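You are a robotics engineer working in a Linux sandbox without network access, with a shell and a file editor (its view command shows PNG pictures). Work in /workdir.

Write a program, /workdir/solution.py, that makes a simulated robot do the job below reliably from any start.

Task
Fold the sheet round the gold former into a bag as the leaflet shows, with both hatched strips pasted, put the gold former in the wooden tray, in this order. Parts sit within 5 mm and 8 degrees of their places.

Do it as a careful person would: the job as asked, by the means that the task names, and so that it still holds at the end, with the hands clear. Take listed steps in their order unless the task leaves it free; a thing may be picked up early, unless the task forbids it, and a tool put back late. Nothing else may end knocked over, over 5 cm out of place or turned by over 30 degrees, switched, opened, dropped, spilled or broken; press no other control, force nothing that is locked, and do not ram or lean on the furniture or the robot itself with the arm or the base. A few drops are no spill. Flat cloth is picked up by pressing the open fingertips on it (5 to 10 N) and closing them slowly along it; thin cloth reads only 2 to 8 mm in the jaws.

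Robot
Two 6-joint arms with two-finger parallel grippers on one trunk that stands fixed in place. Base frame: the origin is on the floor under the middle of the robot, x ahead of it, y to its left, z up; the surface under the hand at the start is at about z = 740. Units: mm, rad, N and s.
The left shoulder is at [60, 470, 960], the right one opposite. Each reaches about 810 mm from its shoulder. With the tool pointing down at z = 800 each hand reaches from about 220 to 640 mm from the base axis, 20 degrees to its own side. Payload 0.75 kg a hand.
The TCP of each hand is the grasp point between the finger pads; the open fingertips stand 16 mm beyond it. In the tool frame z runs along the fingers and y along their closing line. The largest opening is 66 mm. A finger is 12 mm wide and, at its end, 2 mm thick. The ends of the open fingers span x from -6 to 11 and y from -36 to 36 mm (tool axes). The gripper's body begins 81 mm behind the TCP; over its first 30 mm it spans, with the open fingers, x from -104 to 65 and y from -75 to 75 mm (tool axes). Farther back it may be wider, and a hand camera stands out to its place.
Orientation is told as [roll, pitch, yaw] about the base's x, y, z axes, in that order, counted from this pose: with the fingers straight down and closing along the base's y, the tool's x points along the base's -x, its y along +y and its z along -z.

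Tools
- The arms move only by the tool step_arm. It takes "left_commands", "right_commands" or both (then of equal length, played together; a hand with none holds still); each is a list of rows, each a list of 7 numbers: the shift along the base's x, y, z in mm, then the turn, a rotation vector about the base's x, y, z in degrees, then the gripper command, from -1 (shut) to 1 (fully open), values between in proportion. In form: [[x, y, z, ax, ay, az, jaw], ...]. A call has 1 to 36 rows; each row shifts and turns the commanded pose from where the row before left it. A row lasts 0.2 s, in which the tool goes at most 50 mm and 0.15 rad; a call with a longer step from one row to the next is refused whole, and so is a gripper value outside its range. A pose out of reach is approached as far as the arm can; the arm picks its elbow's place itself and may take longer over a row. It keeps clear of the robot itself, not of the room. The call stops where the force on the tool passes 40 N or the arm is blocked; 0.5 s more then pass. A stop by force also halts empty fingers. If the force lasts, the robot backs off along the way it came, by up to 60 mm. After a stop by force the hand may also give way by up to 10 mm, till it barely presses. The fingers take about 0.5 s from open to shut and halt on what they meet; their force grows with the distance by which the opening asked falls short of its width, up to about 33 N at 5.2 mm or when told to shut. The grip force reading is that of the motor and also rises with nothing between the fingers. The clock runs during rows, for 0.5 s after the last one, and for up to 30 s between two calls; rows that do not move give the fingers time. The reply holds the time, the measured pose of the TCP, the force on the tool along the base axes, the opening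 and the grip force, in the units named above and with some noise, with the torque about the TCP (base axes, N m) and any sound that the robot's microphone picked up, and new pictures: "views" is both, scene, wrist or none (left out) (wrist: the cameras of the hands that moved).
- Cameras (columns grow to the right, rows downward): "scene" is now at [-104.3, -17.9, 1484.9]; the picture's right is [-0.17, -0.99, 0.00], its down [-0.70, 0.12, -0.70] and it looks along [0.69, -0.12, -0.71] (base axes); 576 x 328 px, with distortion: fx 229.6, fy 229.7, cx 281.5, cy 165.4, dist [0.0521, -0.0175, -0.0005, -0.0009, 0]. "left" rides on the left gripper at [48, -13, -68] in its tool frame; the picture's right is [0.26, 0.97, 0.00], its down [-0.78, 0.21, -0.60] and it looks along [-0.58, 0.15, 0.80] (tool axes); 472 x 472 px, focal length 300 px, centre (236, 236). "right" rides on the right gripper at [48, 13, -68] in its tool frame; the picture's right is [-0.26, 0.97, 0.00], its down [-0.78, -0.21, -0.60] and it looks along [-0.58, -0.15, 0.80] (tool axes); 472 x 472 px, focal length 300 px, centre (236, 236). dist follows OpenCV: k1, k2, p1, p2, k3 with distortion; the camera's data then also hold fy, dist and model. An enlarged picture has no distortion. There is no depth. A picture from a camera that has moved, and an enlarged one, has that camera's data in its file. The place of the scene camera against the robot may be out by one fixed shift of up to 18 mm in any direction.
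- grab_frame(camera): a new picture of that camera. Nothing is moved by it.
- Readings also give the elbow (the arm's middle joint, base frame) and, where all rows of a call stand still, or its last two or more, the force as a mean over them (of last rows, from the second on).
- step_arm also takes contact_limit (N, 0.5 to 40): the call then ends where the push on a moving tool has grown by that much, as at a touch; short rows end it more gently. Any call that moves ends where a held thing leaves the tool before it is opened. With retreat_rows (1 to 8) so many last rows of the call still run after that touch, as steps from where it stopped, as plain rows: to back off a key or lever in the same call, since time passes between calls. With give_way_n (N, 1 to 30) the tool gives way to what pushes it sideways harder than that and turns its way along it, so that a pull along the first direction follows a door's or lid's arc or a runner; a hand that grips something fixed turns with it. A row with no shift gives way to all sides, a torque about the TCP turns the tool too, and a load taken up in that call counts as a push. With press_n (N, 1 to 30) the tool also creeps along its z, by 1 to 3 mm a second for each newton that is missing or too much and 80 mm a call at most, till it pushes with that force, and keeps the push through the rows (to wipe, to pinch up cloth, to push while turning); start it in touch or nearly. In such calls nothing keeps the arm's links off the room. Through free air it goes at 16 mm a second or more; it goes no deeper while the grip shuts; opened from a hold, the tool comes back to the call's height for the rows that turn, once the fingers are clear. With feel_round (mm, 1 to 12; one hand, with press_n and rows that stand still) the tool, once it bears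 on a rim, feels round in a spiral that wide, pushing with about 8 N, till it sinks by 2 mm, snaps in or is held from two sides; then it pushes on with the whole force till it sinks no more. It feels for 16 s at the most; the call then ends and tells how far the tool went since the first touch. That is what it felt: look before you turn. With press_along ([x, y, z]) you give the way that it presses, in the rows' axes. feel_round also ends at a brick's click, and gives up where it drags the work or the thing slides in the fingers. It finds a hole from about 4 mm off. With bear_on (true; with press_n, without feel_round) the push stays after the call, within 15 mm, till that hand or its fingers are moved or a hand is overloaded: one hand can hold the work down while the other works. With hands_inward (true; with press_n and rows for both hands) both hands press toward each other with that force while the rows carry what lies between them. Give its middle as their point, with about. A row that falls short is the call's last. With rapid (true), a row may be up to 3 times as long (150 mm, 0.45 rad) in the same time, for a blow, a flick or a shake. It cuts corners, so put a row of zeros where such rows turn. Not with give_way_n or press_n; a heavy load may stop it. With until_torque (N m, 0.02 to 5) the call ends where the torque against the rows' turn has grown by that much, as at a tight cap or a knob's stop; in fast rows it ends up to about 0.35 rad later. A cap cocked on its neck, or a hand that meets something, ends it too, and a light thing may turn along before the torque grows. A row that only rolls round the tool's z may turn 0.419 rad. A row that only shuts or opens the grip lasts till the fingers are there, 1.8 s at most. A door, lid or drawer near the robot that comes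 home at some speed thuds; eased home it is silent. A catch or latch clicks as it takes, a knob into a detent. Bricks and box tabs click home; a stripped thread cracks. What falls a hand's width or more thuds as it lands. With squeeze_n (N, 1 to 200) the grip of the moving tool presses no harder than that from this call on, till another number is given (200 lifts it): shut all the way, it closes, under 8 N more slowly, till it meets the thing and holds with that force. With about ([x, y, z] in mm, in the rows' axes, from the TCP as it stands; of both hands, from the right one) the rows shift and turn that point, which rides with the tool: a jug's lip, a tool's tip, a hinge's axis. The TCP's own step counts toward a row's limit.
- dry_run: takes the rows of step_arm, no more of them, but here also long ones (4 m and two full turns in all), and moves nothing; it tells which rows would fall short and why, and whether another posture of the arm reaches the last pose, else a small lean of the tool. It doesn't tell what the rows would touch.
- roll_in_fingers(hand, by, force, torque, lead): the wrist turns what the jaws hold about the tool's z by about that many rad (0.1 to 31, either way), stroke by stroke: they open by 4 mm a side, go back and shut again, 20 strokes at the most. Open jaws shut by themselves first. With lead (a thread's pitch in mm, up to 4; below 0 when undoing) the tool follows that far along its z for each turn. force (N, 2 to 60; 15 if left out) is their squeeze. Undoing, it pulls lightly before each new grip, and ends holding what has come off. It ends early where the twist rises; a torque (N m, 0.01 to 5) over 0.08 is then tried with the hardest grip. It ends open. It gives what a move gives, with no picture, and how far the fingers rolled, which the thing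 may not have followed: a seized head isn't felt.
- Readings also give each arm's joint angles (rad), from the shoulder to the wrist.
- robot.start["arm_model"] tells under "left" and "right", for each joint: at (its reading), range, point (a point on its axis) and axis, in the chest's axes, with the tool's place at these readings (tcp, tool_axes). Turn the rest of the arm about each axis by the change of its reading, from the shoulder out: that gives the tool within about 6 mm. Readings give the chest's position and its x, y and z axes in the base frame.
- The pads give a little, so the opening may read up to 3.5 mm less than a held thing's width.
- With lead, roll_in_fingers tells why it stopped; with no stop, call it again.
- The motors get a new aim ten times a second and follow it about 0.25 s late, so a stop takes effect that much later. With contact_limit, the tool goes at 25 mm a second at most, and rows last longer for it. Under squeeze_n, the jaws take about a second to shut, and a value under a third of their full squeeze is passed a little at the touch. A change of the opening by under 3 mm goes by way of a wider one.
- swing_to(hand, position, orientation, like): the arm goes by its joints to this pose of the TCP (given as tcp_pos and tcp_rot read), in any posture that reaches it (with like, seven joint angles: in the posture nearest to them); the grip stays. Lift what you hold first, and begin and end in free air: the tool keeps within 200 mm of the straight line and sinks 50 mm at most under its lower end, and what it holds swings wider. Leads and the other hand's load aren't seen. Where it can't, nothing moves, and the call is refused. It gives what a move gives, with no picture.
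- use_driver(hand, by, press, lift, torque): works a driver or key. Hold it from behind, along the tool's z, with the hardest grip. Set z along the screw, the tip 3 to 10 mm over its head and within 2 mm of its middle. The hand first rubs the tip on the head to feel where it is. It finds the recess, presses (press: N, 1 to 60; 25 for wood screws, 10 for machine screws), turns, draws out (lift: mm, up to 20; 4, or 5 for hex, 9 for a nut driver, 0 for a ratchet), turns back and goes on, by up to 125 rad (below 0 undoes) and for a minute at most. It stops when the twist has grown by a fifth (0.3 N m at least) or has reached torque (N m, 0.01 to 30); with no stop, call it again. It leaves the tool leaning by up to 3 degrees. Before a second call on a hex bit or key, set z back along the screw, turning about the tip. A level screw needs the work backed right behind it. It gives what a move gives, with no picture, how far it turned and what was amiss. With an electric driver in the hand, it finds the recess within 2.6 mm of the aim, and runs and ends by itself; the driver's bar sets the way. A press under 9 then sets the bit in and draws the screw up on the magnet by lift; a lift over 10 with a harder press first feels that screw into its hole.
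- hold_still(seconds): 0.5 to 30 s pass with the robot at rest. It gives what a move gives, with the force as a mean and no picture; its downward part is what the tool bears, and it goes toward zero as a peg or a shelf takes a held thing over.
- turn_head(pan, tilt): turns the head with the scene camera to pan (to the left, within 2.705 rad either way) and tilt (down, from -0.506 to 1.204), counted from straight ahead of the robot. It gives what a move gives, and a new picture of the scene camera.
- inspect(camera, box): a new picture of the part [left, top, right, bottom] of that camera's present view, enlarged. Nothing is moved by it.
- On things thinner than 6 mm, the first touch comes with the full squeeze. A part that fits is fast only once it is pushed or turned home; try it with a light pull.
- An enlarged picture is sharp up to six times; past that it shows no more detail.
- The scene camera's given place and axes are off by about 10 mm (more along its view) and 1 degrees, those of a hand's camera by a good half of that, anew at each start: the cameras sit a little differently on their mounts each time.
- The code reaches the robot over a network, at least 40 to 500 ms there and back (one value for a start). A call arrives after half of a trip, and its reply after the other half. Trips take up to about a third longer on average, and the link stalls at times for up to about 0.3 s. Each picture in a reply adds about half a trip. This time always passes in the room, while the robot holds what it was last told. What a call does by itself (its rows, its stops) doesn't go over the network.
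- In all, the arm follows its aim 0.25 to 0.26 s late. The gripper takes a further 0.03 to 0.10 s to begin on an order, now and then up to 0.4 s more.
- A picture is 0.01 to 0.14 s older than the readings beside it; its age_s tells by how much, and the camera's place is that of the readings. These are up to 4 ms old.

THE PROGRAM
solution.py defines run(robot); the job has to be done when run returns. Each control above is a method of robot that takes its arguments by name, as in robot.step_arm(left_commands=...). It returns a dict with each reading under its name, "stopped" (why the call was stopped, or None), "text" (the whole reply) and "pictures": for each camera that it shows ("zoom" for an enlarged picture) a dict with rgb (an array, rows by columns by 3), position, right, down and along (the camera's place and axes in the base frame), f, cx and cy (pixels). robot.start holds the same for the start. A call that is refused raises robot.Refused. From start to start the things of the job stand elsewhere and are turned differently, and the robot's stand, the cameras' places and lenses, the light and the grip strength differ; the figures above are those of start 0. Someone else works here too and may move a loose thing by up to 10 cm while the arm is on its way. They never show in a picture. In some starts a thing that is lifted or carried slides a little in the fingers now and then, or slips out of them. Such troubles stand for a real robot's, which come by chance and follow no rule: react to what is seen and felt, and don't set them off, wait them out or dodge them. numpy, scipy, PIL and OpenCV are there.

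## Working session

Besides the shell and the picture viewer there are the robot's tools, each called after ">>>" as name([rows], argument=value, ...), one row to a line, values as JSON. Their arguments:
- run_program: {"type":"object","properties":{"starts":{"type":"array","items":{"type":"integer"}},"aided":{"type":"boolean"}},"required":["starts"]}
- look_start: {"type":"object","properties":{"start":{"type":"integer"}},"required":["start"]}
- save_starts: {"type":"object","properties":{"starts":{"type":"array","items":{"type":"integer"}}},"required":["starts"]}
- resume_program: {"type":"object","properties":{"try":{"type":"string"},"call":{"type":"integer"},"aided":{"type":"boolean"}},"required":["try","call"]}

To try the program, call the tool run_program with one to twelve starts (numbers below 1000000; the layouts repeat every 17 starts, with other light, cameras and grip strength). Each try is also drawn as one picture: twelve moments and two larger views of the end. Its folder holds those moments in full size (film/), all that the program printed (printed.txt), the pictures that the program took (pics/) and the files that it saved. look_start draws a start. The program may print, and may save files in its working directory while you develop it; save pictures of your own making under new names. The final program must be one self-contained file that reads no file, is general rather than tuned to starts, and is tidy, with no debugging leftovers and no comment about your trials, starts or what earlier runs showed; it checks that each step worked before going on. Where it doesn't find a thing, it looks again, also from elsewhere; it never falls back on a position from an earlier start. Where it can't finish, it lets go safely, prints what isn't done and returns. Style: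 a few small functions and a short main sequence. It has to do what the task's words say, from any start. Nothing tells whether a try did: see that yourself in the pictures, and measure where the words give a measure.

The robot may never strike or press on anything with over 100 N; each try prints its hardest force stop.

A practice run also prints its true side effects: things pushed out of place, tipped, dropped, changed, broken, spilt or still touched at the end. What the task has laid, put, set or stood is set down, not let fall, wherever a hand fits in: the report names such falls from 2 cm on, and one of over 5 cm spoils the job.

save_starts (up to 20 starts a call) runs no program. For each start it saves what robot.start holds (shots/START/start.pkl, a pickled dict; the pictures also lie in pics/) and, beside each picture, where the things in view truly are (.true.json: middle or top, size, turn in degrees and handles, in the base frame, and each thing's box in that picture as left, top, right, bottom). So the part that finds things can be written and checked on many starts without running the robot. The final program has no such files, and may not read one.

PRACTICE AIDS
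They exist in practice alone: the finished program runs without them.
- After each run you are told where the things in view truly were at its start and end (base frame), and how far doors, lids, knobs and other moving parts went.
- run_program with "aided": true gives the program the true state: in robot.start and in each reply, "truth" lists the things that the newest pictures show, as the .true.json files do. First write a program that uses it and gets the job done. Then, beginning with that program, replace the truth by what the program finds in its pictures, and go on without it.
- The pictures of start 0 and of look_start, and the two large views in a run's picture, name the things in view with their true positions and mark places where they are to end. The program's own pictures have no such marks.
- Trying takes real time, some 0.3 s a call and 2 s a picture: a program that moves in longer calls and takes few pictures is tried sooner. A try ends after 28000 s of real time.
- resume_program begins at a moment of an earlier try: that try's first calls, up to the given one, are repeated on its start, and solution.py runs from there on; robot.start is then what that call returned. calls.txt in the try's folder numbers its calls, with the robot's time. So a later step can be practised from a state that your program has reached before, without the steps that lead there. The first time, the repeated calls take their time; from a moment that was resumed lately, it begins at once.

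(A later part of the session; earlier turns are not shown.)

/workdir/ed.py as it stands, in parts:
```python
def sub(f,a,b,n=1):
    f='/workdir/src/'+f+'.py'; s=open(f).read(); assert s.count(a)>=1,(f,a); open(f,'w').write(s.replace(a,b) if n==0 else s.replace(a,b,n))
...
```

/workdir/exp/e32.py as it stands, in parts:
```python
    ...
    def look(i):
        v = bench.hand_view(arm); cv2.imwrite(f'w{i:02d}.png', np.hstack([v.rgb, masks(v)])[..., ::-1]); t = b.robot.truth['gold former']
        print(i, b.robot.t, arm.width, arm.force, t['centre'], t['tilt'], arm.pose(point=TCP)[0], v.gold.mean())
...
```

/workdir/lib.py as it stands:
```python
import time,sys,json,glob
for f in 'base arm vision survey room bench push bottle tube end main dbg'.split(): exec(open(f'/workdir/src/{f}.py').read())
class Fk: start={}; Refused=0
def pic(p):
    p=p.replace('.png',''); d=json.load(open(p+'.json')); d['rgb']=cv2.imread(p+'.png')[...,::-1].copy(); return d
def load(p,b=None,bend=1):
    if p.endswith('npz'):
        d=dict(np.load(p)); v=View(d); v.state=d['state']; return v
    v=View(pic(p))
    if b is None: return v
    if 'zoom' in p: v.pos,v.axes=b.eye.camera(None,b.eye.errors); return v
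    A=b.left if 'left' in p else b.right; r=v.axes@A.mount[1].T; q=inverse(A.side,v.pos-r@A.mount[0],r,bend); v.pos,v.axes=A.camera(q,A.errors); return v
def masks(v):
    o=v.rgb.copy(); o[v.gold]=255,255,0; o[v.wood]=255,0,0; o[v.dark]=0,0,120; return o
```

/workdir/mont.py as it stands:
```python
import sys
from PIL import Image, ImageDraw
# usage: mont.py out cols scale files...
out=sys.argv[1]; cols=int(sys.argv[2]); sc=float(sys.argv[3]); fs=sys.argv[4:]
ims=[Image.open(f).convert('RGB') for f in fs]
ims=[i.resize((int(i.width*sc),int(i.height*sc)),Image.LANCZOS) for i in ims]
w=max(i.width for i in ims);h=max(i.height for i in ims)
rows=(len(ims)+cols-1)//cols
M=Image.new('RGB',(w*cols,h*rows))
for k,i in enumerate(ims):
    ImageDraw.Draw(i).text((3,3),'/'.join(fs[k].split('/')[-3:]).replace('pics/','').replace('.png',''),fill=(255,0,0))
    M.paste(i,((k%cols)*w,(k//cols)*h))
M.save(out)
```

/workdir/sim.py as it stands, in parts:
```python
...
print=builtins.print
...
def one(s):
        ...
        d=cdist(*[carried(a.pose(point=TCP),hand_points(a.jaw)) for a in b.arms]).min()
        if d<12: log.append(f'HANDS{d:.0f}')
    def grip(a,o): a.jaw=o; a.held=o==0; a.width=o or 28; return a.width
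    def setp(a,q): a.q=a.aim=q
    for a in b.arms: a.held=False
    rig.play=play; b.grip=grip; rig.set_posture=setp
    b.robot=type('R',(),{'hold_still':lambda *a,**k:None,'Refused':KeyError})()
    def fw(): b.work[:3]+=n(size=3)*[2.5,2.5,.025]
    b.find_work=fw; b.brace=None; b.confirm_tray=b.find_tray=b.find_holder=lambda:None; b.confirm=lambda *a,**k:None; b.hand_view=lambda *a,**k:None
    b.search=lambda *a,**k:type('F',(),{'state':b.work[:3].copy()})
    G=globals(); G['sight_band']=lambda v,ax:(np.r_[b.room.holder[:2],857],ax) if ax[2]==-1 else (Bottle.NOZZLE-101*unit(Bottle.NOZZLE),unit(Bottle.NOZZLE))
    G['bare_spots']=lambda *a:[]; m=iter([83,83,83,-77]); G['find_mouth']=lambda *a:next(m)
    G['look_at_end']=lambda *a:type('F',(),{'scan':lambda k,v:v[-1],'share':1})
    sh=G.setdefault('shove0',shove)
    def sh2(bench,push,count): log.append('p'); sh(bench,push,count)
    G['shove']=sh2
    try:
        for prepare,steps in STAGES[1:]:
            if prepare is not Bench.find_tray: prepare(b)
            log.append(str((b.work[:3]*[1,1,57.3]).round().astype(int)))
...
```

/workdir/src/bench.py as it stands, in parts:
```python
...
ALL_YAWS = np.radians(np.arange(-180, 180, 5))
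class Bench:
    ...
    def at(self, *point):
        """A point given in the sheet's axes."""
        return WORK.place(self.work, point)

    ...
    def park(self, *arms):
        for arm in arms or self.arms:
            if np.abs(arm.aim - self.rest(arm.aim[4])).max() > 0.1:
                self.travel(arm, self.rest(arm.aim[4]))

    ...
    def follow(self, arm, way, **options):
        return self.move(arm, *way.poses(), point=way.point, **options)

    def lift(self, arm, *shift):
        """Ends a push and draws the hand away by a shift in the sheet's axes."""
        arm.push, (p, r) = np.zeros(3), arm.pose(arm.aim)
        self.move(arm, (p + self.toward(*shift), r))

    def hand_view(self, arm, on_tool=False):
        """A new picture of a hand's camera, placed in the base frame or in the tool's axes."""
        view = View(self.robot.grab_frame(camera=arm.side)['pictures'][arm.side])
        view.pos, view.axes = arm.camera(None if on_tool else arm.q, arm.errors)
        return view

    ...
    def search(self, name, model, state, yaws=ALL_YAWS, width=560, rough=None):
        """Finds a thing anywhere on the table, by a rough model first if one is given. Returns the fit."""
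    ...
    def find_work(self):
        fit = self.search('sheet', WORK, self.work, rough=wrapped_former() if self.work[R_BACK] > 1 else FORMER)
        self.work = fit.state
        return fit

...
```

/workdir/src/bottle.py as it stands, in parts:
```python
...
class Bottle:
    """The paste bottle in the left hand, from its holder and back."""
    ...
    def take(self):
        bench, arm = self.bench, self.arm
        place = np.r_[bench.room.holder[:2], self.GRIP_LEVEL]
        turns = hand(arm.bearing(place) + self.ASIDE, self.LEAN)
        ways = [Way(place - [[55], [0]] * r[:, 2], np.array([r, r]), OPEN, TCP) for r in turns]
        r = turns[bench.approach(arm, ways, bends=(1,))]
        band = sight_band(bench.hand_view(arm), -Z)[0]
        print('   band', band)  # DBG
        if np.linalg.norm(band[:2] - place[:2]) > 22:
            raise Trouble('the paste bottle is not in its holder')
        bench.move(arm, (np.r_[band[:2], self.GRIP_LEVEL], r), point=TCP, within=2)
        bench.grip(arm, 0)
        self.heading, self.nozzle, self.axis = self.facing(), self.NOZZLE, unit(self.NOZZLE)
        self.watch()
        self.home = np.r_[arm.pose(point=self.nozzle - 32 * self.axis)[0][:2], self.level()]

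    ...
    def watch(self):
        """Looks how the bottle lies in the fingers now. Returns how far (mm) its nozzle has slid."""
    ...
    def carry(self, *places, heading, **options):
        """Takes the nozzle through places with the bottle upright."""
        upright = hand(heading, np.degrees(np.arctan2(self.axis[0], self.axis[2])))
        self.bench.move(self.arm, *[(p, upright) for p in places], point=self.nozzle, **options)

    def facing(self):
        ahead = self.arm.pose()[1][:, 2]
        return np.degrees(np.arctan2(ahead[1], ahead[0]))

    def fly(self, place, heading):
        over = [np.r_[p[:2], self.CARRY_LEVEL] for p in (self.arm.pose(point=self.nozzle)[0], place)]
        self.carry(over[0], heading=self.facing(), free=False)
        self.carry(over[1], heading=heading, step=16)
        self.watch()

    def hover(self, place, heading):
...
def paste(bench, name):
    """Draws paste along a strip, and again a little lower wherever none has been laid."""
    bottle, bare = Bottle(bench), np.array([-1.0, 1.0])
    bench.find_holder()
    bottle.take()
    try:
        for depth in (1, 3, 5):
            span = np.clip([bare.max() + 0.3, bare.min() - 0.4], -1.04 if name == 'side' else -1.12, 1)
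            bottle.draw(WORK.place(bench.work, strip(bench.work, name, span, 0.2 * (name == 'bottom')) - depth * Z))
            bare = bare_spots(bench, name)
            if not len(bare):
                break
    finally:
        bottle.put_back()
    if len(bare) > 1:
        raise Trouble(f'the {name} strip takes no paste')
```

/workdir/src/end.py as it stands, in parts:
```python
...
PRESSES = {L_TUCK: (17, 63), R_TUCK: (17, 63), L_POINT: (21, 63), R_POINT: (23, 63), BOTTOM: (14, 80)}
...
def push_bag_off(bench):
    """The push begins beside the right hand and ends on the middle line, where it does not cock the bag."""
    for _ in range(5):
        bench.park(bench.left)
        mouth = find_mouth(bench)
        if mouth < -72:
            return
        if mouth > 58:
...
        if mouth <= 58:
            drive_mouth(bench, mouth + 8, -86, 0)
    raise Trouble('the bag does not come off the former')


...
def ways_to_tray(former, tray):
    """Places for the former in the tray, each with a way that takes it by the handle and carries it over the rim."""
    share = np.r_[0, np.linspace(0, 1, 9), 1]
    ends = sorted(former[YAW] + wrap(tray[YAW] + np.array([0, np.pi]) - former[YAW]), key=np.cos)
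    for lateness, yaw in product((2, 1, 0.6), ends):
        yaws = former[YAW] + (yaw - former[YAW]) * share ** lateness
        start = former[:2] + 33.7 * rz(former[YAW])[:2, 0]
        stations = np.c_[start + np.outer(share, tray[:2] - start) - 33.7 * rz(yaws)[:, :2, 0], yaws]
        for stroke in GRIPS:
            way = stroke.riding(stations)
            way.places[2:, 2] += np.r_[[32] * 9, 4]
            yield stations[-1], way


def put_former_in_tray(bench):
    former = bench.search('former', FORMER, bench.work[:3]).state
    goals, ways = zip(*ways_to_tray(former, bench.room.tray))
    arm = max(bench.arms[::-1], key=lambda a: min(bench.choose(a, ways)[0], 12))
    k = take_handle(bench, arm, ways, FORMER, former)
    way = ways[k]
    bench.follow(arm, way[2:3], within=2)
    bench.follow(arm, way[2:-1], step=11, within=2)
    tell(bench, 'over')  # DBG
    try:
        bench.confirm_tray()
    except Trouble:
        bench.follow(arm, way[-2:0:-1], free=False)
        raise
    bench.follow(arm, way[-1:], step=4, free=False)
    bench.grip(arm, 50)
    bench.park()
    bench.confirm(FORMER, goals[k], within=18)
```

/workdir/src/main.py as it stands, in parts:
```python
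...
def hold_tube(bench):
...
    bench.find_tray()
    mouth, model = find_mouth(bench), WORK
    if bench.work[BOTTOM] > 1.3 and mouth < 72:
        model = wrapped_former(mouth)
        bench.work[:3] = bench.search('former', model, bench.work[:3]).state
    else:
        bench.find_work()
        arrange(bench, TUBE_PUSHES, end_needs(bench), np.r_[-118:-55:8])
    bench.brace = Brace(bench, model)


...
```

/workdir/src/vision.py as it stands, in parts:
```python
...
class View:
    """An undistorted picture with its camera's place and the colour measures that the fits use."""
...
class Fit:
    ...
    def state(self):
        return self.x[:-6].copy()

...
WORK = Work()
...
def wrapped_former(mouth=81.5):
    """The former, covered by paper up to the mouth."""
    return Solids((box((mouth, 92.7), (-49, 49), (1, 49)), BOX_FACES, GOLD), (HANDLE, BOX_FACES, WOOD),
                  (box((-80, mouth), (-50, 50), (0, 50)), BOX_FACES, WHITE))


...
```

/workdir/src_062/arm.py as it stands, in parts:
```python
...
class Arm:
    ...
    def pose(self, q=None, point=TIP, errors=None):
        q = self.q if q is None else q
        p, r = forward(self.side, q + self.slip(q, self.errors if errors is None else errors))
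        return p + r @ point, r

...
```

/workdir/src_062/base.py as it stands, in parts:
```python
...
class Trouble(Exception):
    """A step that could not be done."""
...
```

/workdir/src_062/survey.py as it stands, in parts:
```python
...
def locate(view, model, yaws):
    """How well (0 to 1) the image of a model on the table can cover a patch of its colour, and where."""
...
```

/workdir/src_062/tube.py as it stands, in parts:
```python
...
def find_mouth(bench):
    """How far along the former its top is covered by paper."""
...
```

>>> resume_program(try="065_start26", call=295, aided=true)

```text
start 26: the program ran to its end; ended at 763 s after 28 calls; force stops 0; side effects: bg former is still touched; picture: runs/066_start26/film.png
truly, at the start (base frame, mm): white scored sheet middle [359.0, 3.0, 740.0], turned 106.0 degrees; gold former middle [327.0, -6.0, 765.0], turned 106.0 degrees; tray top [470.0, -242.0, 745.0], turned -96.0 degrees; wooden tray middle [470.0, -242.0, 750.0], turned -96.0 degrees; white scored sheet left back flap middle [392.0, -120.0, 760.0], turned to 6.4 degrees (shut 90.0, open 0.0); white scored sheet left point flap middle [485.0, -93.0, 759.0], turned to -0.0 degrees (shut 90.0, open 0.0); white scored sheet left side flap middle [378.0, -69.0, 745.0], turned to 11.4 degrees (shut 90.0, open 0.0); white scored sheet left tuck flap middle [468.0, -44.0, 745.0], turned to -0.0 degrees (shut 90.0, open 0.0); white scored sheet right back flap middle [323.0, 127.0, 760.0], turned to 6.4 degrees (shut 90.0, open 0.0); white scored sheet right side flap middle [337.0, 75.0, 746.0], turned to 11.4 degrees (shut 90.0, open 0.0); white scored sheet right point flap middle [417.0, 152.0, 759.0], turned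 to -0.0 degrees (shut 90.0, open 0.0); white scored sheet right tuck flap middle [427.0, 100.0, 746.0], turned to -0.0 degrees (shut 90.0, open 0.0); white scored sheet bottom flap middle [458.0, 31.0, 748.0], turned to 19.9 degrees (shut 90.0, open 0.0); paste bottle middle [380.0, 330.0, 821.0], turned -90.0 degrees; finished printed bag middle [760.0, -280.0, 820.0], turned -98.0 degrees; finished printed bag middle [730.0, -430.0, 820.0], turned -107.0 degrees
truly, at the end (base frame, mm): white scored sheet middle [324.0, 179.0, 740.0], turned -161.0 degrees; gold former middle [468.0, -242.0, 768.0], turned 85.0 degrees; tray top [476.0, -386.0, 745.0], turned -84.0 degrees; wooden tray middle [476.0, -386.0, 750.0], turned -84.0 degrees; paste bottle middle [381.0, 331.0, 821.0], turned -90.0 degrees; finished printed bag middle [760.0, -280.0, 820.0], turned -98.0 degrees; white scored sheet left tuck flap middle [332.0, 265.0, 765.0], turned to 89.0 degrees (shut 90.0, open 0.0); finished printed bag middle [730.0, -430.0, 820.0], turned -107.0 degrees; white scored sheet right point flap middle [278.0, 248.0, 776.0], turned to 89.5 degrees (shut 90.0, open 0.0); white scored sheet bottom flap middle [297.0, 256.0, 763.0], turned to 90.5 degrees (shut 90.0, open 0.0); white scored sheet right side flap middle [278.0, 161.0, 766.0], turned to 91.0 degrees (shut 90.0, open 0.0); white scored sheet right back flap middle [307.0, 172.0, 791.0], turned to 89.9 degrees (shut 90.0, open 0.0); leaflet middle [658.0, 81.0, 873.0], turned -92.0 degrees; white scored sheet left back flap middle [342.0, 184.0, 790.0], turned to 90.1 degrees (shut 90.0, open 0.0); white scored sheet right tuck flap middle [264.0, 241.0, 766.0], turned to 89.0 degrees (shut 90.0, open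 0.0); white scored sheet left side flap middle [372.0, 194.0, 766.0], turned to 90.6 degrees (shut 90.0, open 0.0)
truly, parts that move: white scored sheet left back flap turns from 90 (shut) to 0 (open) degrees: 6.4 at the start, 6.4 to 90.3 on the way, 90.1 at the end; white scored sheet left point flap turns from 90 (shut) to 0 (open) degrees: -0 at the start, -0 to 90.6 on the way, 89.5 at the end; white scored sheet left side flap turns from 90 (shut) to 0 (open) degrees: 11.4 at the start, 11.4 to 91 on the way, 90.6 at the end; white scored sheet left tuck flap turns from 90 (shut) to 0 (open) degrees: -0 at the start, -0 to 89.8 on the way, 89 at the end; white scored sheet right back flap turns from 90 (shut) to 0 (open) degrees: 6.4 at the start, 6.3 to 90 on the way, 89.9 at the end; white scored sheet right side flap turns from 90 (shut) to 0 (open) degrees: 11.4 at the start, 11 to 91.1 on the way, 91 at the end; white scored sheet right point flap turns from 90 (shut) to 0 (open) degrees: -0 at the start, -0 to 90.6 on the way, 89.5 at the end; white scored sheet right tuck flap turns from 90 (shut) to 0 (open) degrees: -0 at the start, -0 to 89.9 on the way, 89 at the end
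```

```bash
cd /workdir; cut -c1-150 runs/066_start26/log.txt; python mont.py m.png 4 0.45 runs/066_start26/w0[1-8].png
```

```text
   search former 0.92 [379.3   0.4 -70. ] fit 0.88 90 [380.4   3.6 -72.7]
   confirm 0.88 89 [ 0.1  0.2 -0.2]
way 3 right
1 737.6 27.6 [6.7 6.2 0.3] [392.0, -27.0, 764.0] 0 [ 417.  -111.9  766.3] 0.09927553145647802
2 741.8 27.6 [ 2.4  2.8 -2.2] [391.0, -30.0, 767.0] 1 [ 416.3 -113.6  796.7] 0.10313128411376041
3 744.2 27.6 [ 2.4  2.3 -3.3] [400.0, -55.0, 767.0] 1 [ 422.5 -138.8  796.7] 0.10122809537489227
4 746.7 27.6 [-1.9 -1.1 -3.5] [410.0, -83.0, 768.0] 2 [ 425.5 -169.   798.4] 0.09897030307382935
5 749.1 27.6 [-2.7 -0.8 -3.9] [420.0, -110.0, 768.0] 2 [ 422.3 -197.   798.4] 0.09785262855501292
6 751.5 27.6 [-1.  -0.5 -3.9] [429.0, -138.0, 768.0] 2 [ 412.6 -223.6  797.9] 0.09850797184717035
7 754.1 27.6 [ 0.   0.9 -2.1] [439.0, -163.0, 768.0] 2 [ 400.1 -240.3  798.3] 0.09766859379488653
8 756.8 27.6 [ 0.8  1.1 -2.8] [447.0, -190.0, 768.0] 2 [ 385.2 -250.4  798.4] 0.0993563272048262
9 759.6 27.6 [ 0.5  1.  -2.3] [457.0, -216.0, 768.0] 2 [ 376.1 -247.4  798.1] 0.10178468830795748
10 762.6 27.6 [-5.1 -2.  -2.4] [468.0, -242.0, 768.0] 2 [ 381.2 -234.3  798. ] 0.10253878195920713
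```

View /workdir/m.png

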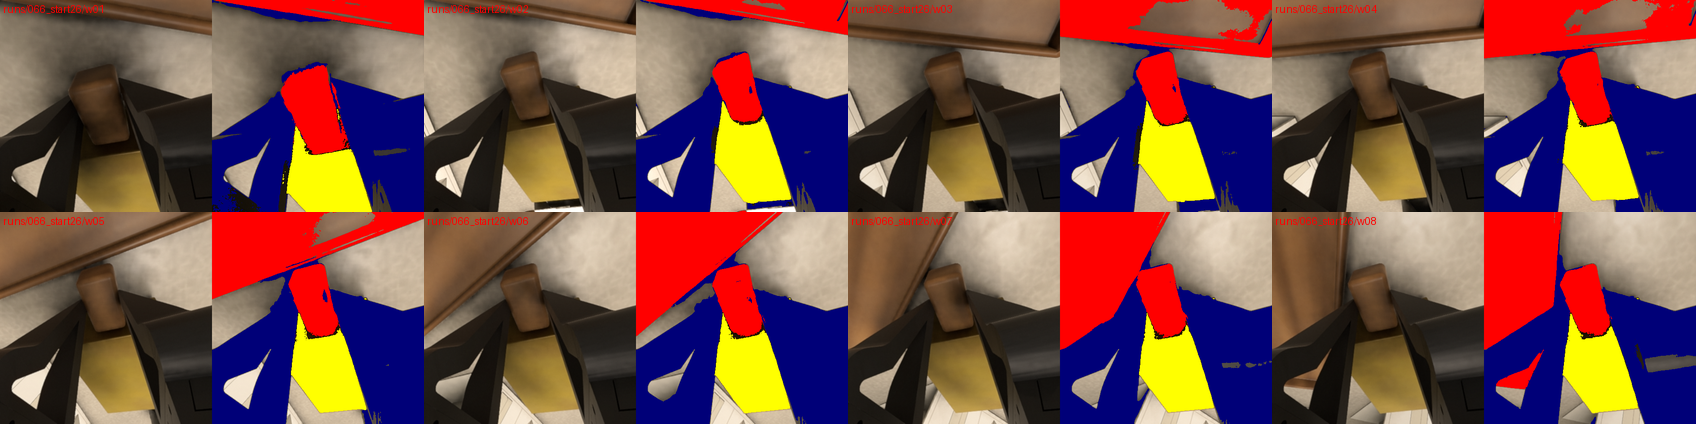

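```bash
cd /workdir; for r in 058_start4 058_start13 061_start28 061_start33 061_start21 062_start34 062_start18 062_start20 062_start22 062_start23 065_start26 065_start29 065_start32; do echo "# $r"; cat runs/$r/log.txt runs/$r/printed.txt 2>/dev/null| grep "^    -\?[0-9]* \[" | tail -4 | head -3 | cut -c1-100 | tail -2; done
```

```text
# 058_start4
    -71 [-59.1  -0.6  50.7] [-0.3 -0.4] [23.9  3.1 -0.7] [-17.    2.3   0.7]
    -83 [-72.4  -0.8  50.9] [ 0.  -0.5] [24.6  2.3 -0.8] [-20.3   4.6  -0.5]
# 058_start13
    -81 [-71.7   1.8  51.1] [ 0.7 -1. ] [20.2  3.8  0.2] [-10.2  -2.2   0.1]
    -87 [-78.5   2.2  51. ] [-0.5 -1.5] [18.   2.6  0.5] [-7.5 -3.9  0.2]
# 061_start28
    -75 [-67.4  -3.7  50.5] [-1.9 -0.1] [22.3  5.5  5. ] [-16.    0.3   0.3]
    -81 [-76.   -3.7  50.5] [-2.6 -0.4] [19.3  5.4  6.8] [-14.3   0.1   0.3]
# 061_start33
    -86 [-63.6   1.7  52. ] [6.7 4. ] [27.5 -1.2 -1.5] [-15.   -2.3  -2.5]
    -92 [-69.7   2.9  51.6] [8.4 4.4] [31.8  2.6 -2.2] [-23.    5.1  -3. ]
# 061_start21
    -72 [-64.7   0.4  50.3] [-0.5 -0.5] [24.8  2.3  4.4] [-18.7   1.2  -0.1]
    -78 [-72.1   0.4  50.3] [-0.8 -0.6] [23.   1.6  6.2] [-16.9   1.6   0.4]
# 062_start34
    -72 [-65.8  -0.3  50.1] [ 1.  -0.2] [20.8 -1.8 -1.4] [-13.2   0.8   0.1]
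    -78 [-73.7  -0.6  49.8] [ 0.5 -0.3] [21.2  0.5  0.2] [-10.8   0.1   0.3]
# 062_start18
    -75 [-66.7  -0.8  50. ] [1.  0.3] [22.2  0.9  0.2] [-12.7  -1.2  -0.1]
    -81 [-75.3  -0.7  49.8] [1.4 0.5] [20.5  2.8 -1.4] [-11.   -1.4  -0.5]
# 062_start20
    -79 [-68.2  -0.4  50.3] [0.5 0.1] [22.6  2.4 -1.8] [-13.7   2.7   0.6]
    -85 [-76.5  -0.3  50.6] [ 0.3 -0.1] [22.7  2.8 -0.7] [-13.1   1.5   0.5]
# 062_start22
    -74 [-62.7   0.3  49.8] [0.5 0.4] [22.6  5.2 -0.5] [-13.1   1.1   0. ]
    -80 [-69.5  -0.1  50.1] [0.6 0.5] [20.7  7.   1.2] [-12.1  -0.3  -0.5]
# 062_start23
    -72 [-71.2  -1.2  52. ] [3.  2.6] [17.1  5.  -6. ] [-13.5   5.5  -2.2]
    -78 [-75.9  -1.1  51.9] [3.  2.5] [15.6  5.9 -5.8] [-11.7   1.8  -3.4]
# 065_start26
    -71 [-70.5  -1.1  50.2] [ 0.  -0.5] [19.3 -0.9  0. ] [-7.2 -0.8 -0.5]
    -77 [-76.8  -1.   50.3] [-0.2 -0.6] [20.1 -0.9 -0.7] [-7.9 -0.9  0.9]
# 065_start29
    -67 [-66.4   0.6  49.8] [-1.4 -0.3] [18.4  2.   0.7] [-8.6 -1.7 -0.3]
    -73 [-73.    0.5  49.9] [-1.4 -0.3] [18.5  1.3 -0.7] [-8.9 -0.6  0.6]
# 065_start32
    -73 [-67.9   1.7  49.6] [ 1.1 -0.1] [25.9 -1.   1.3] [-14.4   1.9  -1.1]
    -79 [-74.    1.6  49.6] [ 0.8 -0.2] [24.5 -1.9  1.6] [-11.9  -1.1   0.5]
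```

```bash
cd /workdir; cat > e.py <<'X'
from ed import *
sub('bottle',"""        over = [np.r_[p[:2], self.CARRY_LEVEL] for p in (self.arm.pose(point=self.nozzle)[0], place)]
        self.carry(over[0], heading=self.facing(), free=False)
        self.carry(over[1], heading=heading, step=16)
        self.watch()
""","""        self.lift()
        self.carry(np.r_[place[:2], self.CARRY_LEVEL], heading=heading, step=16)
        self.watch()
""")
sub('bottle',"""    def fly(self, place, heading):""","""    def lift(self):
        for _ in range(3):
            place = self.arm.pose(point=self.nozzle)[0]
            if place[2] < self.CARRY_LEVEL - 9:
                self.carry(np.r_[place[:2], self.CARRY_LEVEL], heading=self.facing(), free=False)
                self.watch()

    def fly(self, place, heading):""")
sub('bottle',"""        bench, arm = self.bench, self.arm
        if np.linalg.norm((arm.pose""","""        bench, arm = self.bench, self.arm
        self.watch()
        if np.linalg.norm((arm.pose""")
sub('bottle',"""    try:
        for depth in (1, 3, 5):""","""    try:
        bottle.lift()
        if np.linalg.norm(bottle.nozzle - Bottle.NOZZLE) > 22:
            raise Trouble('the paste bottle has slid in the fingers')
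        for depth in (1, 3, 5):""")
sub('end',"np.r_[[32] * 9, 4]","np.r_[[38] * 9, 4]")
sub('end',"""    bench.follow(arm, way[2:3], within=2)
    bench.follow(arm, way[2:-1], step=11, within=2)
""","""    lift_former(bench, arm, way[2:3])
    bench.follow(arm, way[2:-1], step=11, within=2)
""")
sub('end',"""def put_former_in_tray(bench):""","""def lift_former(bench, arm, way):
    \"\"\"The hand's camera must show the former alike before and after the lift, else it has slid in the fingers.\"\"\"
    before = bench.hand_view(arm).gold
    bench.follow(arm, way, within=2)
    after = bench.hand_view(arm).gold
    print('   lift change', round((before ^ after).sum() / (before | after).sum(), 2), round(before.mean(), 2))  # DBG
    if (before ^ after).sum() > 0.22 * (before | after).sum():
        bench.lift(arm, 0, 0, -19)
        raise Trouble('the former has slid in the fingers')


def put_former_in_tray(bench):""")
sub('end',"mouth + 8, -86, 0)","mouth + 8, -86, 1.5)")
sub('end',"""    for _ in range(5):
        bench.park(bench.left)""","""    for _ in range(6):
        bench.park(bench.left)""")
sub('main',"""    mouth, model = find_mouth(bench), WORK
    if bench.work[BOTTOM] > 1.3 and mouth < 72:
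        model = wrapped_former(mouth)
        bench.work[:3] = bench.search('former', model, bench.work[:3]).state
    else:
        bench.find_work()
""","""    if np.degrees(bench.work[BOTTOM]) > PRESSES[BOTTOM][1]:
        view, models = bench.eye.look(bench.at(0, 0, 0), 700), map(wrapped_former, np.linspace(81.5, -77, 21))
        model = max(models, key=lambda m: locate(view, m, bench.work[YAW] + ALL_YAWS[30:43])[0])
        bench.work[:3] = bench.search('former', model, bench.work[:3]).state
    else:
        model = bench.find_work().model
""")
X
python e.py; sed -i 's/m=iter(\[83,83,83,-77\])/m=iter([83,83,-77])/; s/b.hand_view=lambda \*a,\*\*k:None/b.hand_view=lambda *a,**k:type("V",(),{"gold":np.ones(3,bool)})/' sim.py
cat > t.py <<'X'
from lib import *
def V(p): return View(dict(rgb=cv2.imread(p)[:,:472,::-1].copy(),position=[0,0,0],right=[1,0,0],down=[0,1,0],along=[0,0,1],f=300,cx=236,cy=236)).gold
g=[V(f'runs/066_start26/w{i:02d}.png') for i in range(1,11)]
print([round((a^b).sum()/(a|b).sum(),2) for a,b in zip(g,g[1:])])
for f in glob.glob('runs/064_start24/v*_former.npz')+['runs/062_start24/v146_sheet.npz']:
    v=load(f); t=time.time(); print(f,np.round([100*locate(v,wrapped_former(m),v.state[2]+ALL_YAWS[30:43])[0] for m in np.linspace(81.5,-77,21)]),time.time()-t)
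X
python t.py; grep -n "def lift" -A5 src/bench.py
```

```text
[np.float64(0.49), np.float64(0.02), np.float64(0.03), np.float64(0.02), np.float64(0.02), np.float64(0.03), np.float64(0.02), np.float64(0.04), np.float64(0.03)]
runs/064_start24/v348_former.npz [12. 17. 21. 25. 29. 34. 38. 41. 45. 49. 53. 58. 62. 66. 71. 75. 79. 83. 87. 91. 94.] 0.35388779640197754
runs/064_start24/v300_former.npz [23. 32. 40. 47. 54. 62. 70. 78. 85. 91. 88. 81. 75. 70. 65. 61. 57. 54. 51. 48. 45.] 0.32877540588378906
runs/062_start24/v146_sheet.npz [79. 67. 54. 43. 35. 29. 24. 21. 18. 15. 13. 11. 10.  9.  9.  8.  8.  8.  9.  9.  9.] 0.3378622531890869
92:    def lift(self, arm, *shift):
93-        """Ends a push and draws the hand away by a shift in the sheet's axes."""
94-        arm.push, (p, r) = np.zeros(3), arm.pose(arm.aim)
95-        self.move(arm, (p + self.toward(*shift), r))
96-
97-    def hand_view(self, arm, on_tool=False):
```

```bash
cd /workdir && cat dev.sh final.sh && wc -l src/*.py && cat src/main.py
```

```text
#!/bin/bash
# dev.sh [stop: part of a step name] [NNN_startK/kNNN]   builds a development solution.py; debug output goes to log.txt
cd /workdir; cat src/{base,arm,vision,survey,room,bench,push,bottle,tube,end,main,dbg}.py > solution.py
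cat >> solution.py <<X
STOP, PKL = '$1', '$2'
X
#!/bin/bash
# builds the tidy single file
cd /workdir; cat src/{head,base,arm,vision,survey,room,bench,push,bottle,tube,end,main}.py | grep -v '# DBG' > ${1:-solution.py}
python -m py_compile ${1:-solution.py} && wc -l ${1:-solution.py}
  170 src/arm.py
  117 src/base.py
  201 src/bench.py
  186 src/bottle.py
   81 src/dbg.py
  231 src/end.py
   70 src/explib.py
    5 src/head.py
   86 src/main.py
  122 src/push.py
  121 src/room.py
  125 src/survey.py
  101 src/tube.py
  370 src/vision.py
 1986 total


# ---------------------------------------------------------------- the job

def look_round(bench):
    bench.survey = Survey(bench.rig, bench.eye)
    bench.find_holder()
    bench.find_tray()


def gauge(bench):
    bench.calibrate(bench.left, 9)
    bench.calibrate(bench.right, 7)
    bench.room.back = max(bench.room.back, WORK.corners(bench.work)[:, 0].max())


def lay_out_sheet(bench):
    bench.find_holder()
    bench.find_tray()
    bench.find_work()
    arrange(bench, SHEET_PUSHES, tube_needs(bench), np.r_[-30:31:10, 150:211:10])


def hold_tube(bench):
    """Turns the tube's end to the left hand and takes the handle. A bag that is partly off is taken as it lies."""
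    bench.find_tray()
    if np.degrees(bench.work[BOTTOM]) > PRESSES[BOTTOM][1]:
        view, models = bench.eye.look(bench.at(0, 0, 0), 700), map(wrapped_former, np.linspace(81.5, -77, 21))
        model = max(models, key=lambda m: locate(view, m, bench.work[YAW] + ALL_YAWS[30:43])[0])
        bench.work[:3] = bench.search('former', model, bench.work[:3]).state
    else:
        model = bench.find_work().model
        arrange(bench, TUBE_PUSHES, end_needs(bench), np.r_[-118:-55:8])
    bench.brace = Brace(bench, model)


def let_go(bench):
    """Ends all pushes, opens a hand that holds something, and takes both hands up and away."""
    for arm in bench.arms:
        for _ in range(2):
            with suppress(Trouble, bench.robot.Refused):
                arm.push = np.zeros(3)
                bench.rig.play({arm: [arm.q]}, free=False)
                if arm.width > arm.jaw + 10:
                    bench.grip(arm, min(arm.width + 24, OPEN))
                bench.park(arm)
                break


def carry_out(bench, prepare, steps):
    """Does some steps in their order, preparing anew after any trouble. Returns the names of those left undone."""
    left = list(steps)
    for _ in range(4):
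        try:
            prepare(bench)
            tell(bench, '== ' + prepare.__name__); keep(bench, prepare.__name__)  # DBG
            while left:
                steps[left[0]](bench)
                tell(bench, '== ' + left[0]); keep(bench, left[0])  # DBG
                del left[0]
            break
        except (Trouble, bench.robot.Refused) as trouble:
            print(f'Trouble while {left[0]}: {trouble}')
            print(traceback.format_exc()[-700:]); tell(bench, 'TROUBLE')  # DBG
        finally:
            let_go(bench)
    return left


STAGES = ((look_round, {'gauging arms and cameras': gauge}),
          (lay_out_sheet, {'pasting the side strip': partial(paste, name='side'),
                           'raising the sides': raise_wings,
                           'closing the back seam': fold_tube}),
          (hold_tube, {'folding and pasting the bottom': close_end,
                       'taking the bag off the former': push_bag_off}),
          (Bench.find_tray, {'putting the former in the tray': put_former_in_tray}))


def run(robot):
    bench = Bench(robot)
    for k, (prepare, steps) in enumerate(STAGES):
        undone = carry_out(bench, prepare, steps)
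        if undone:
            print('Not done:', ', '.join(undone + [name for _, later in STAGES[k + 1:] for name in later]))
            return
    print('The bag is folded and pasted, and the former lies in the tray.')
```

```bash
cd /workdir && cat src/end.py
```

```text
# ---------------------------------------------------------------- the tube's end: tucks in, points down, bottom up

END = np.array([-80.0, 0, 25])
BRACES = [Stroke([(126, 0, 80), (126, 0, 27)], 180, tilt, 180, 55, TCP) for tilt in (33, 27)]


class Brace:
    """The right hand holds the former by its handle. Its readings tell where the work yields to."""

    def __init__(self, bench, model):
        self.bench, self.arm = bench, bench.right
        take_handle(bench, self.arm, [stroke.at(bench.work) for stroke in BRACES], model, bench.work)
        p, r = self.arm.pose(point=TCP)
        self.marks = (WORK.place(bench.work, [END, (126, 0, 25)]) - p) @ r
        self.posture, self.rise = self.arm.aim, 0.0
        self.against(None, 0)

    def track(self):
        end, handle = carried(self.arm.pose(point=TCP), self.marks)
        u = unit((handle - end)[:2])
        self.bench.work[:3] = *end[:2] - END[0] * u, np.arctan2(u[1], u[0])
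        self.rise = np.clip(handle[2] - TABLE - 26, 0, 4)

    def against(self, way, force, down=0.0, **options):
        """Runs a way of the left hand that pushes along the former with this force, while the right one answers it."""
        bench, left = self.bench, self.bench.left
        left.push, self.arm.push = bench.toward(force, 0, -down), bench.toward(-0.9 * force, 0, -3 - 2 * self.rise)
        paths = {left: left.line(*way.poses(), point=way.point, **options)} if way else {}
        bench.rig.play({**paths, self.arm: [self.posture]}, free=False, ease=not (force or down))
        self.track()


def take_handle(bench, arm, ways, model, state):
    """Shuts a hand on the former's handle at the second pose of one of the ways, and returns that way's number."""
    k = bench.approach(arm, ways)
    bench.confirm(model, state)
    bench.follow(arm, ways[k][1:2], within=1.5)
    if not 22 < bench.grip(arm, 0) < 33:
        raise Trouble('the hand has missed the handle')
    return k


def flap_strokes(flap, roll, nearer):
    """The blade lays a flap over by its far end, bears on it close to its crease, and draws back for a look."""
    s, heading, tilt, view = 1 if flap in (L_TUCK, L_POINT) else -1, 0, 55, (-138, 0, 24)
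    if flap in (L_TUCK, R_TUCK):
        lay = [(-130, 0, 66), (-101, 68, 66), (-101, 68, 24), (-98.5, 43, 24), (-90, 35, 24), (-83, 32, 24),
               (-100, 43, 24)]
        crease, heading, tilt = [(u, 45.5 + nearer, 24) for u in (-92, -80, -78, -102)], -8 * s, 50
    elif flap in (L_POINT, R_POINT):
        lay = [(-130, 0, 64), (-112, 25, 64), (-100, 25, 62), (-98, 25, 50), (-92, 25, 45)]
        crease = [(u, 25, 46.7 - 0.65 * s + nearer) for u in (-88, -81.5, -79.5, -104)]
    else:
        lay = [(-142, 0, 35), (-142, 0, 15), (-140, 0, 3), (-118, 0, 3), (-114, 0, 14), (-104, 0, 25)]
        crease, view = [(u, 0, 31) for u in (-93, -83, -81, -105)], (-130, 40 * np.sign(roll), 50)
    places = np.array(lay + crease + [(-126, 0.6 * crease[3][1], crease[3][2] + 6), view]) * [1, s, 1]
    return Stroke(places, np.r_[[0] * len(lay), [heading] * 3, 0, 0, 0], tilt, roll, OPEN, blade(roll))


def blade_reach(roll):
    """The outermost poses of all strokes at the tube's end."""
    keys = np.array([(-130, 0, 66, 0, 55), (-101, 68, 24, 0, 50), (-80, 45, 24, -8, 50), (-126, 27, 30, 0, 50),
                     (-140, 0, 3, 0, 55), (-130, 40 * np.sign(roll), 50, 0, 55), (-126, -27, 30, 0, 50),
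                     (-101, -68, 24, 0, 50), (-80, -45, 24, 8, 50), (-80, -25, 47, 0, 55)])
    return Stroke(keys[:, :3], keys[:, 3], keys[:, 4], roll, OPEN, blade(roll))


BLADE_ROLLS = (-90, 90)
# For each flap the force that sets it, and the least angle (degrees) at which it must stay.
PRESSES = {L_TUCK: (17, 63), R_TUCK: (17, 63), L_POINT: (21, 63), R_POINT: (23, 63), BOTTOM: (14, 80)}


def hooks(start, end, v):
    """One finger of the open hand comes down on the former behind the bag's mouth; the other stays above the bag."""
    keys = (start - 12, 78), (start, 60), (start, 48), (end - 15, 48)
    places = [(u, v, z) for u, z in keys]
    return [Stroke(places, heading, tilt, -12, OPEN, (8, -33.4, 16)) for heading, tilt in ((80, 45), (72, 38))]


def end_needs(bench):
    def in_sight(stations):
        sight = bench.eye.whole.pos - carried(frame(stations), END[None])[:, 0]
        return 3 * (23 - 41 * (sight * frame(stations)[1][..., 0]).sum(1) / sight[:, 2])
    room, lane = bench.room, np.vstack([footprint(bench.work), box((-255, -190), (-51, 51), (1, 50))])
    return [lambda s: 100 * (-np.sin(s[:, YAW]) - 0.5), lambda s: s[:, X] - 318, in_sight,
            lambda s: 3 * room.clearance(lane, s), lambda s: 0.5 * room.inset((-185, -75, 0), s),
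            partial(room.best, bench.right, BRACES), partial(room.best, bench.left, hooks(87, -86, -25)),
            partial(room.best, bench.left, [*map(blade_reach, BLADE_ROLLS)]), partial(paste_room, bench, 'bottom')]


def look_at_end(bench):
    """Fits the work to what the left hand's camera shows of it."""
    left = bench.left
    fit = Fit(bench.hand_view(left), WORK, bench.work, 0, 0.02, 4, bench.at(*END)).refine((16, 8, 5, 3))
    print('   end fit', round(fit.share, 2), fit.count, fit.x[-6:-3] * 57.3, fit.x[-3:] @ rz(bench.work[YAW]))  # DBG
    return fit


def fold_flap(bench, flap, roll, nearer, force):
    """Folds one flap of the end and returns the angle (degrees) at which it stays."""
    stroke, left, brace = flap_strokes(flap, roll, nearer), bench.left, bench.brace
    bench.follow(left, stroke.at(bench.work)[:3], step=12, within=1.5)
    bench.follow(left, stroke.at(bench.work)[3:-6], step=5, free=False)
    brace.track()
    way = stroke.at(bench.work)
    bench.follow(left, way[-6:-4], step=5, free=False, ease=False)
    brace.against(way[-4:-3], force, down=2)
    print('   tip', (left.pose(point=np.array(blade(roll)))[0] - bench.at(0, 0, 0)) @ rz(bench.work[YAW]), 'end z', carried(brace.arm.pose(point=TCP), brace.marks)[:, 2] - 765, 'F', left.force @ rz(bench.work[YAW]), brace.arm.force @ rz(bench.work[YAW]), nearer, force)  # DBG
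    if flap == BOTTOM:
        bench.robot.hold_still(seconds=6)
    brace.against(way[-3:-2], 0)
    bench.follow(left, stroke.at(bench.work)[-2:])
    bench.work[flap] = np.radians(84)
    if flap == BOTTOM:
        bench.work[[L_TUCK, R_TUCK, L_POINT, R_POINT, BOTTOM]] = np.pi / 2
    fit = look_at_end(bench)
    bench.work[flap] = fit.scan(flap, np.radians(np.arange(0, 91 if flap == BOTTOM else 85, 6)))
    show(fit, f'flap{flap}'); tell(bench, f'seen {57.3 * bench.work[flap]:.0f}')  # DBG
    return np.degrees(bench.work[flap])


def fold_flaps(bench, *flaps):
    """Folds flaps in their order, each again and harder if it springs back."""
    roll = BLADE_ROLLS[bench.approach(bench.left, [blade_reach(roll).at(bench.work) for roll in BLADE_ROLLS])]
    for flap in flaps:
        force, enough = PRESSES[flap]
        angles = (fold_flap(bench, flap, roll, nearer, force + more) for nearer, more in ((0, 0), (1.5, 3), (-1, 4)))
        if not any(angle > enough for angle in angles):
            raise Trouble('a flap springs back')
    bench.park(bench.left)


def close_end(bench):
    """The bottom strip is pasted last, so that its paste is fresh when the flap comes up."""
    fold_flaps(bench, L_TUCK, R_TUCK, L_POINT, R_POINT)
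    tell(bench, '== flaps'); keep(bench, 'flaps')  # DBG
    paste(bench, 'bottom')
    fold_flaps(bench, BOTTOM)


def drive_mouth(bench, start, end, v):
    """A fingertip slides along the former's top and drives the bag's mouth before it. Returns how far it got.

    Both arms are led by a force that grows as the fingertip lags; else they would rise, and the bag would jam.
    """
    left, brace, u = bench.left, bench.brace, bench.toward(*U)
    ways = [stroke.at(bench.work) for stroke in hooks(start, end, v)]
    way = ways[bench.approach(left, ways)]
    bench.follow(left, way[1:2], within=1.5)
    bench.follow(left, way[2:3], step=4, free=False, ease=False)
    brace.against(way[2:3], 0, down=4)
    way, aim, reached = way[2:3], start, start
    way.places[0, 2] = left.pose(point=way.point)[0][2]
    with suppress(Trouble):
        while reached > end and reached - aim < 24:
            force = 11 + np.clip(reached - aim, 0, 11)
            aim, way.places = aim - 6, way.places - 6 * u
            brace.against(way, -force, down=np.interp(aim, (-50, 0), (4 + 0.4 * force, 4)), step=4)
            reached = (left.pose(point=way.point)[0] - bench.at(0, 0, 0)) @ u
            F = rz(bench.work[YAW]); print('   ', round(aim), (left.pose(point=way.point)[0] - bench.at(0, 0, 0)) @ F, carried(brace.arm.pose(point=TCP), brace.marks)[:, 2] - 765, left.force @ F, brace.arm.force @ F)  # DBG
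    back = left.pose(point=way.point)[0] + 5 * u
    brace.against(Way(back + [0 * Z, 20 * Z], way.turns[[0, 0]], OPEN, way.point), 0)
    tell(bench, 'off', way.point)  # DBG
    return reached


def push_bag_off(bench):
    """The push begins beside the right hand and ends on the middle line, where it does not cock the bag."""
    for _ in range(6):
        bench.park(bench.left)
        mouth = find_mouth(bench)
        if mouth < -72:
            return
        if mouth > 58:
            mouth = drive_mouth(bench, min(mouth + 5, 88), 58, -25)
        if mouth <= 58:
            drive_mouth(bench, mouth + 8, -86, 1.5)
    raise Trouble('the bag does not come off the former')


# ---------------------------------------------------------------- the former into the tray

GRIPS = [Stroke([(122, 0, 80), (122, 0, 26)], heading, tilt, roll, 55, TCP)
         for tilt in (10, 0, 20, 27, 35) for heading, roll in ((180, 0), (180, 180), (0, 0)) if heading or tilt < 25]


def ways_to_tray(former, tray):
    """Places for the former in the tray, each with a way that takes it by the handle and carries it over the rim."""
    share = np.r_[0, np.linspace(0, 1, 9), 1]
    ends = sorted(former[YAW] + wrap(tray[YAW] + np.array([0, np.pi]) - former[YAW]), key=np.cos)
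    for lateness, yaw in product((2, 1, 0.6), ends):
        yaws = former[YAW] + (yaw - former[YAW]) * share ** lateness
        start = former[:2] + 33.7 * rz(former[YAW])[:2, 0]
        stations = np.c_[start + np.outer(share, tray[:2] - start) - 33.7 * rz(yaws)[:, :2, 0], yaws]
        for stroke in GRIPS:
            way = stroke.riding(stations)
            way.places[2:, 2] += np.r_[[38] * 9, 4]
            yield stations[-1], way


def lift_former(bench, arm, way):
    """The hand's camera must show the former alike before and after the lift, else it has slid in the fingers."""
    before = bench.hand_view(arm).gold
    bench.follow(arm, way, within=2)
    after = bench.hand_view(arm).gold
    print('   lift change', round((before ^ after).sum() / (before | after).sum(), 2), round(before.mean(), 2))  # DBG
    if (before ^ after).sum() > 0.22 * (before | after).sum():
        bench.lift(arm, 0, 0, -19)
        raise Trouble('the former has slid in the fingers')


def put_former_in_tray(bench):
    former = bench.search('former', FORMER, bench.work[:3]).state
    goals, ways = zip(*ways_to_tray(former, bench.room.tray))
    arm = max(bench.arms[::-1], key=lambda a: min(bench.choose(a, ways)[0], 12))
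    k = take_handle(bench, arm, ways, FORMER, former)
    way = ways[k]
    lift_former(bench, arm, way[2:3])
    bench.follow(arm, way[2:-1], step=11, within=2)
    tell(bench, 'over')  # DBG
    try:
        bench.confirm_tray()
    except Trouble:
        bench.follow(arm, way[-2:0:-1], free=False)
        raise
    bench.follow(arm, way[-1:], step=4, free=False)
    bench.grip(arm, 50)
    bench.park()
    bench.confirm(FORMER, goals[k], within=18)
```

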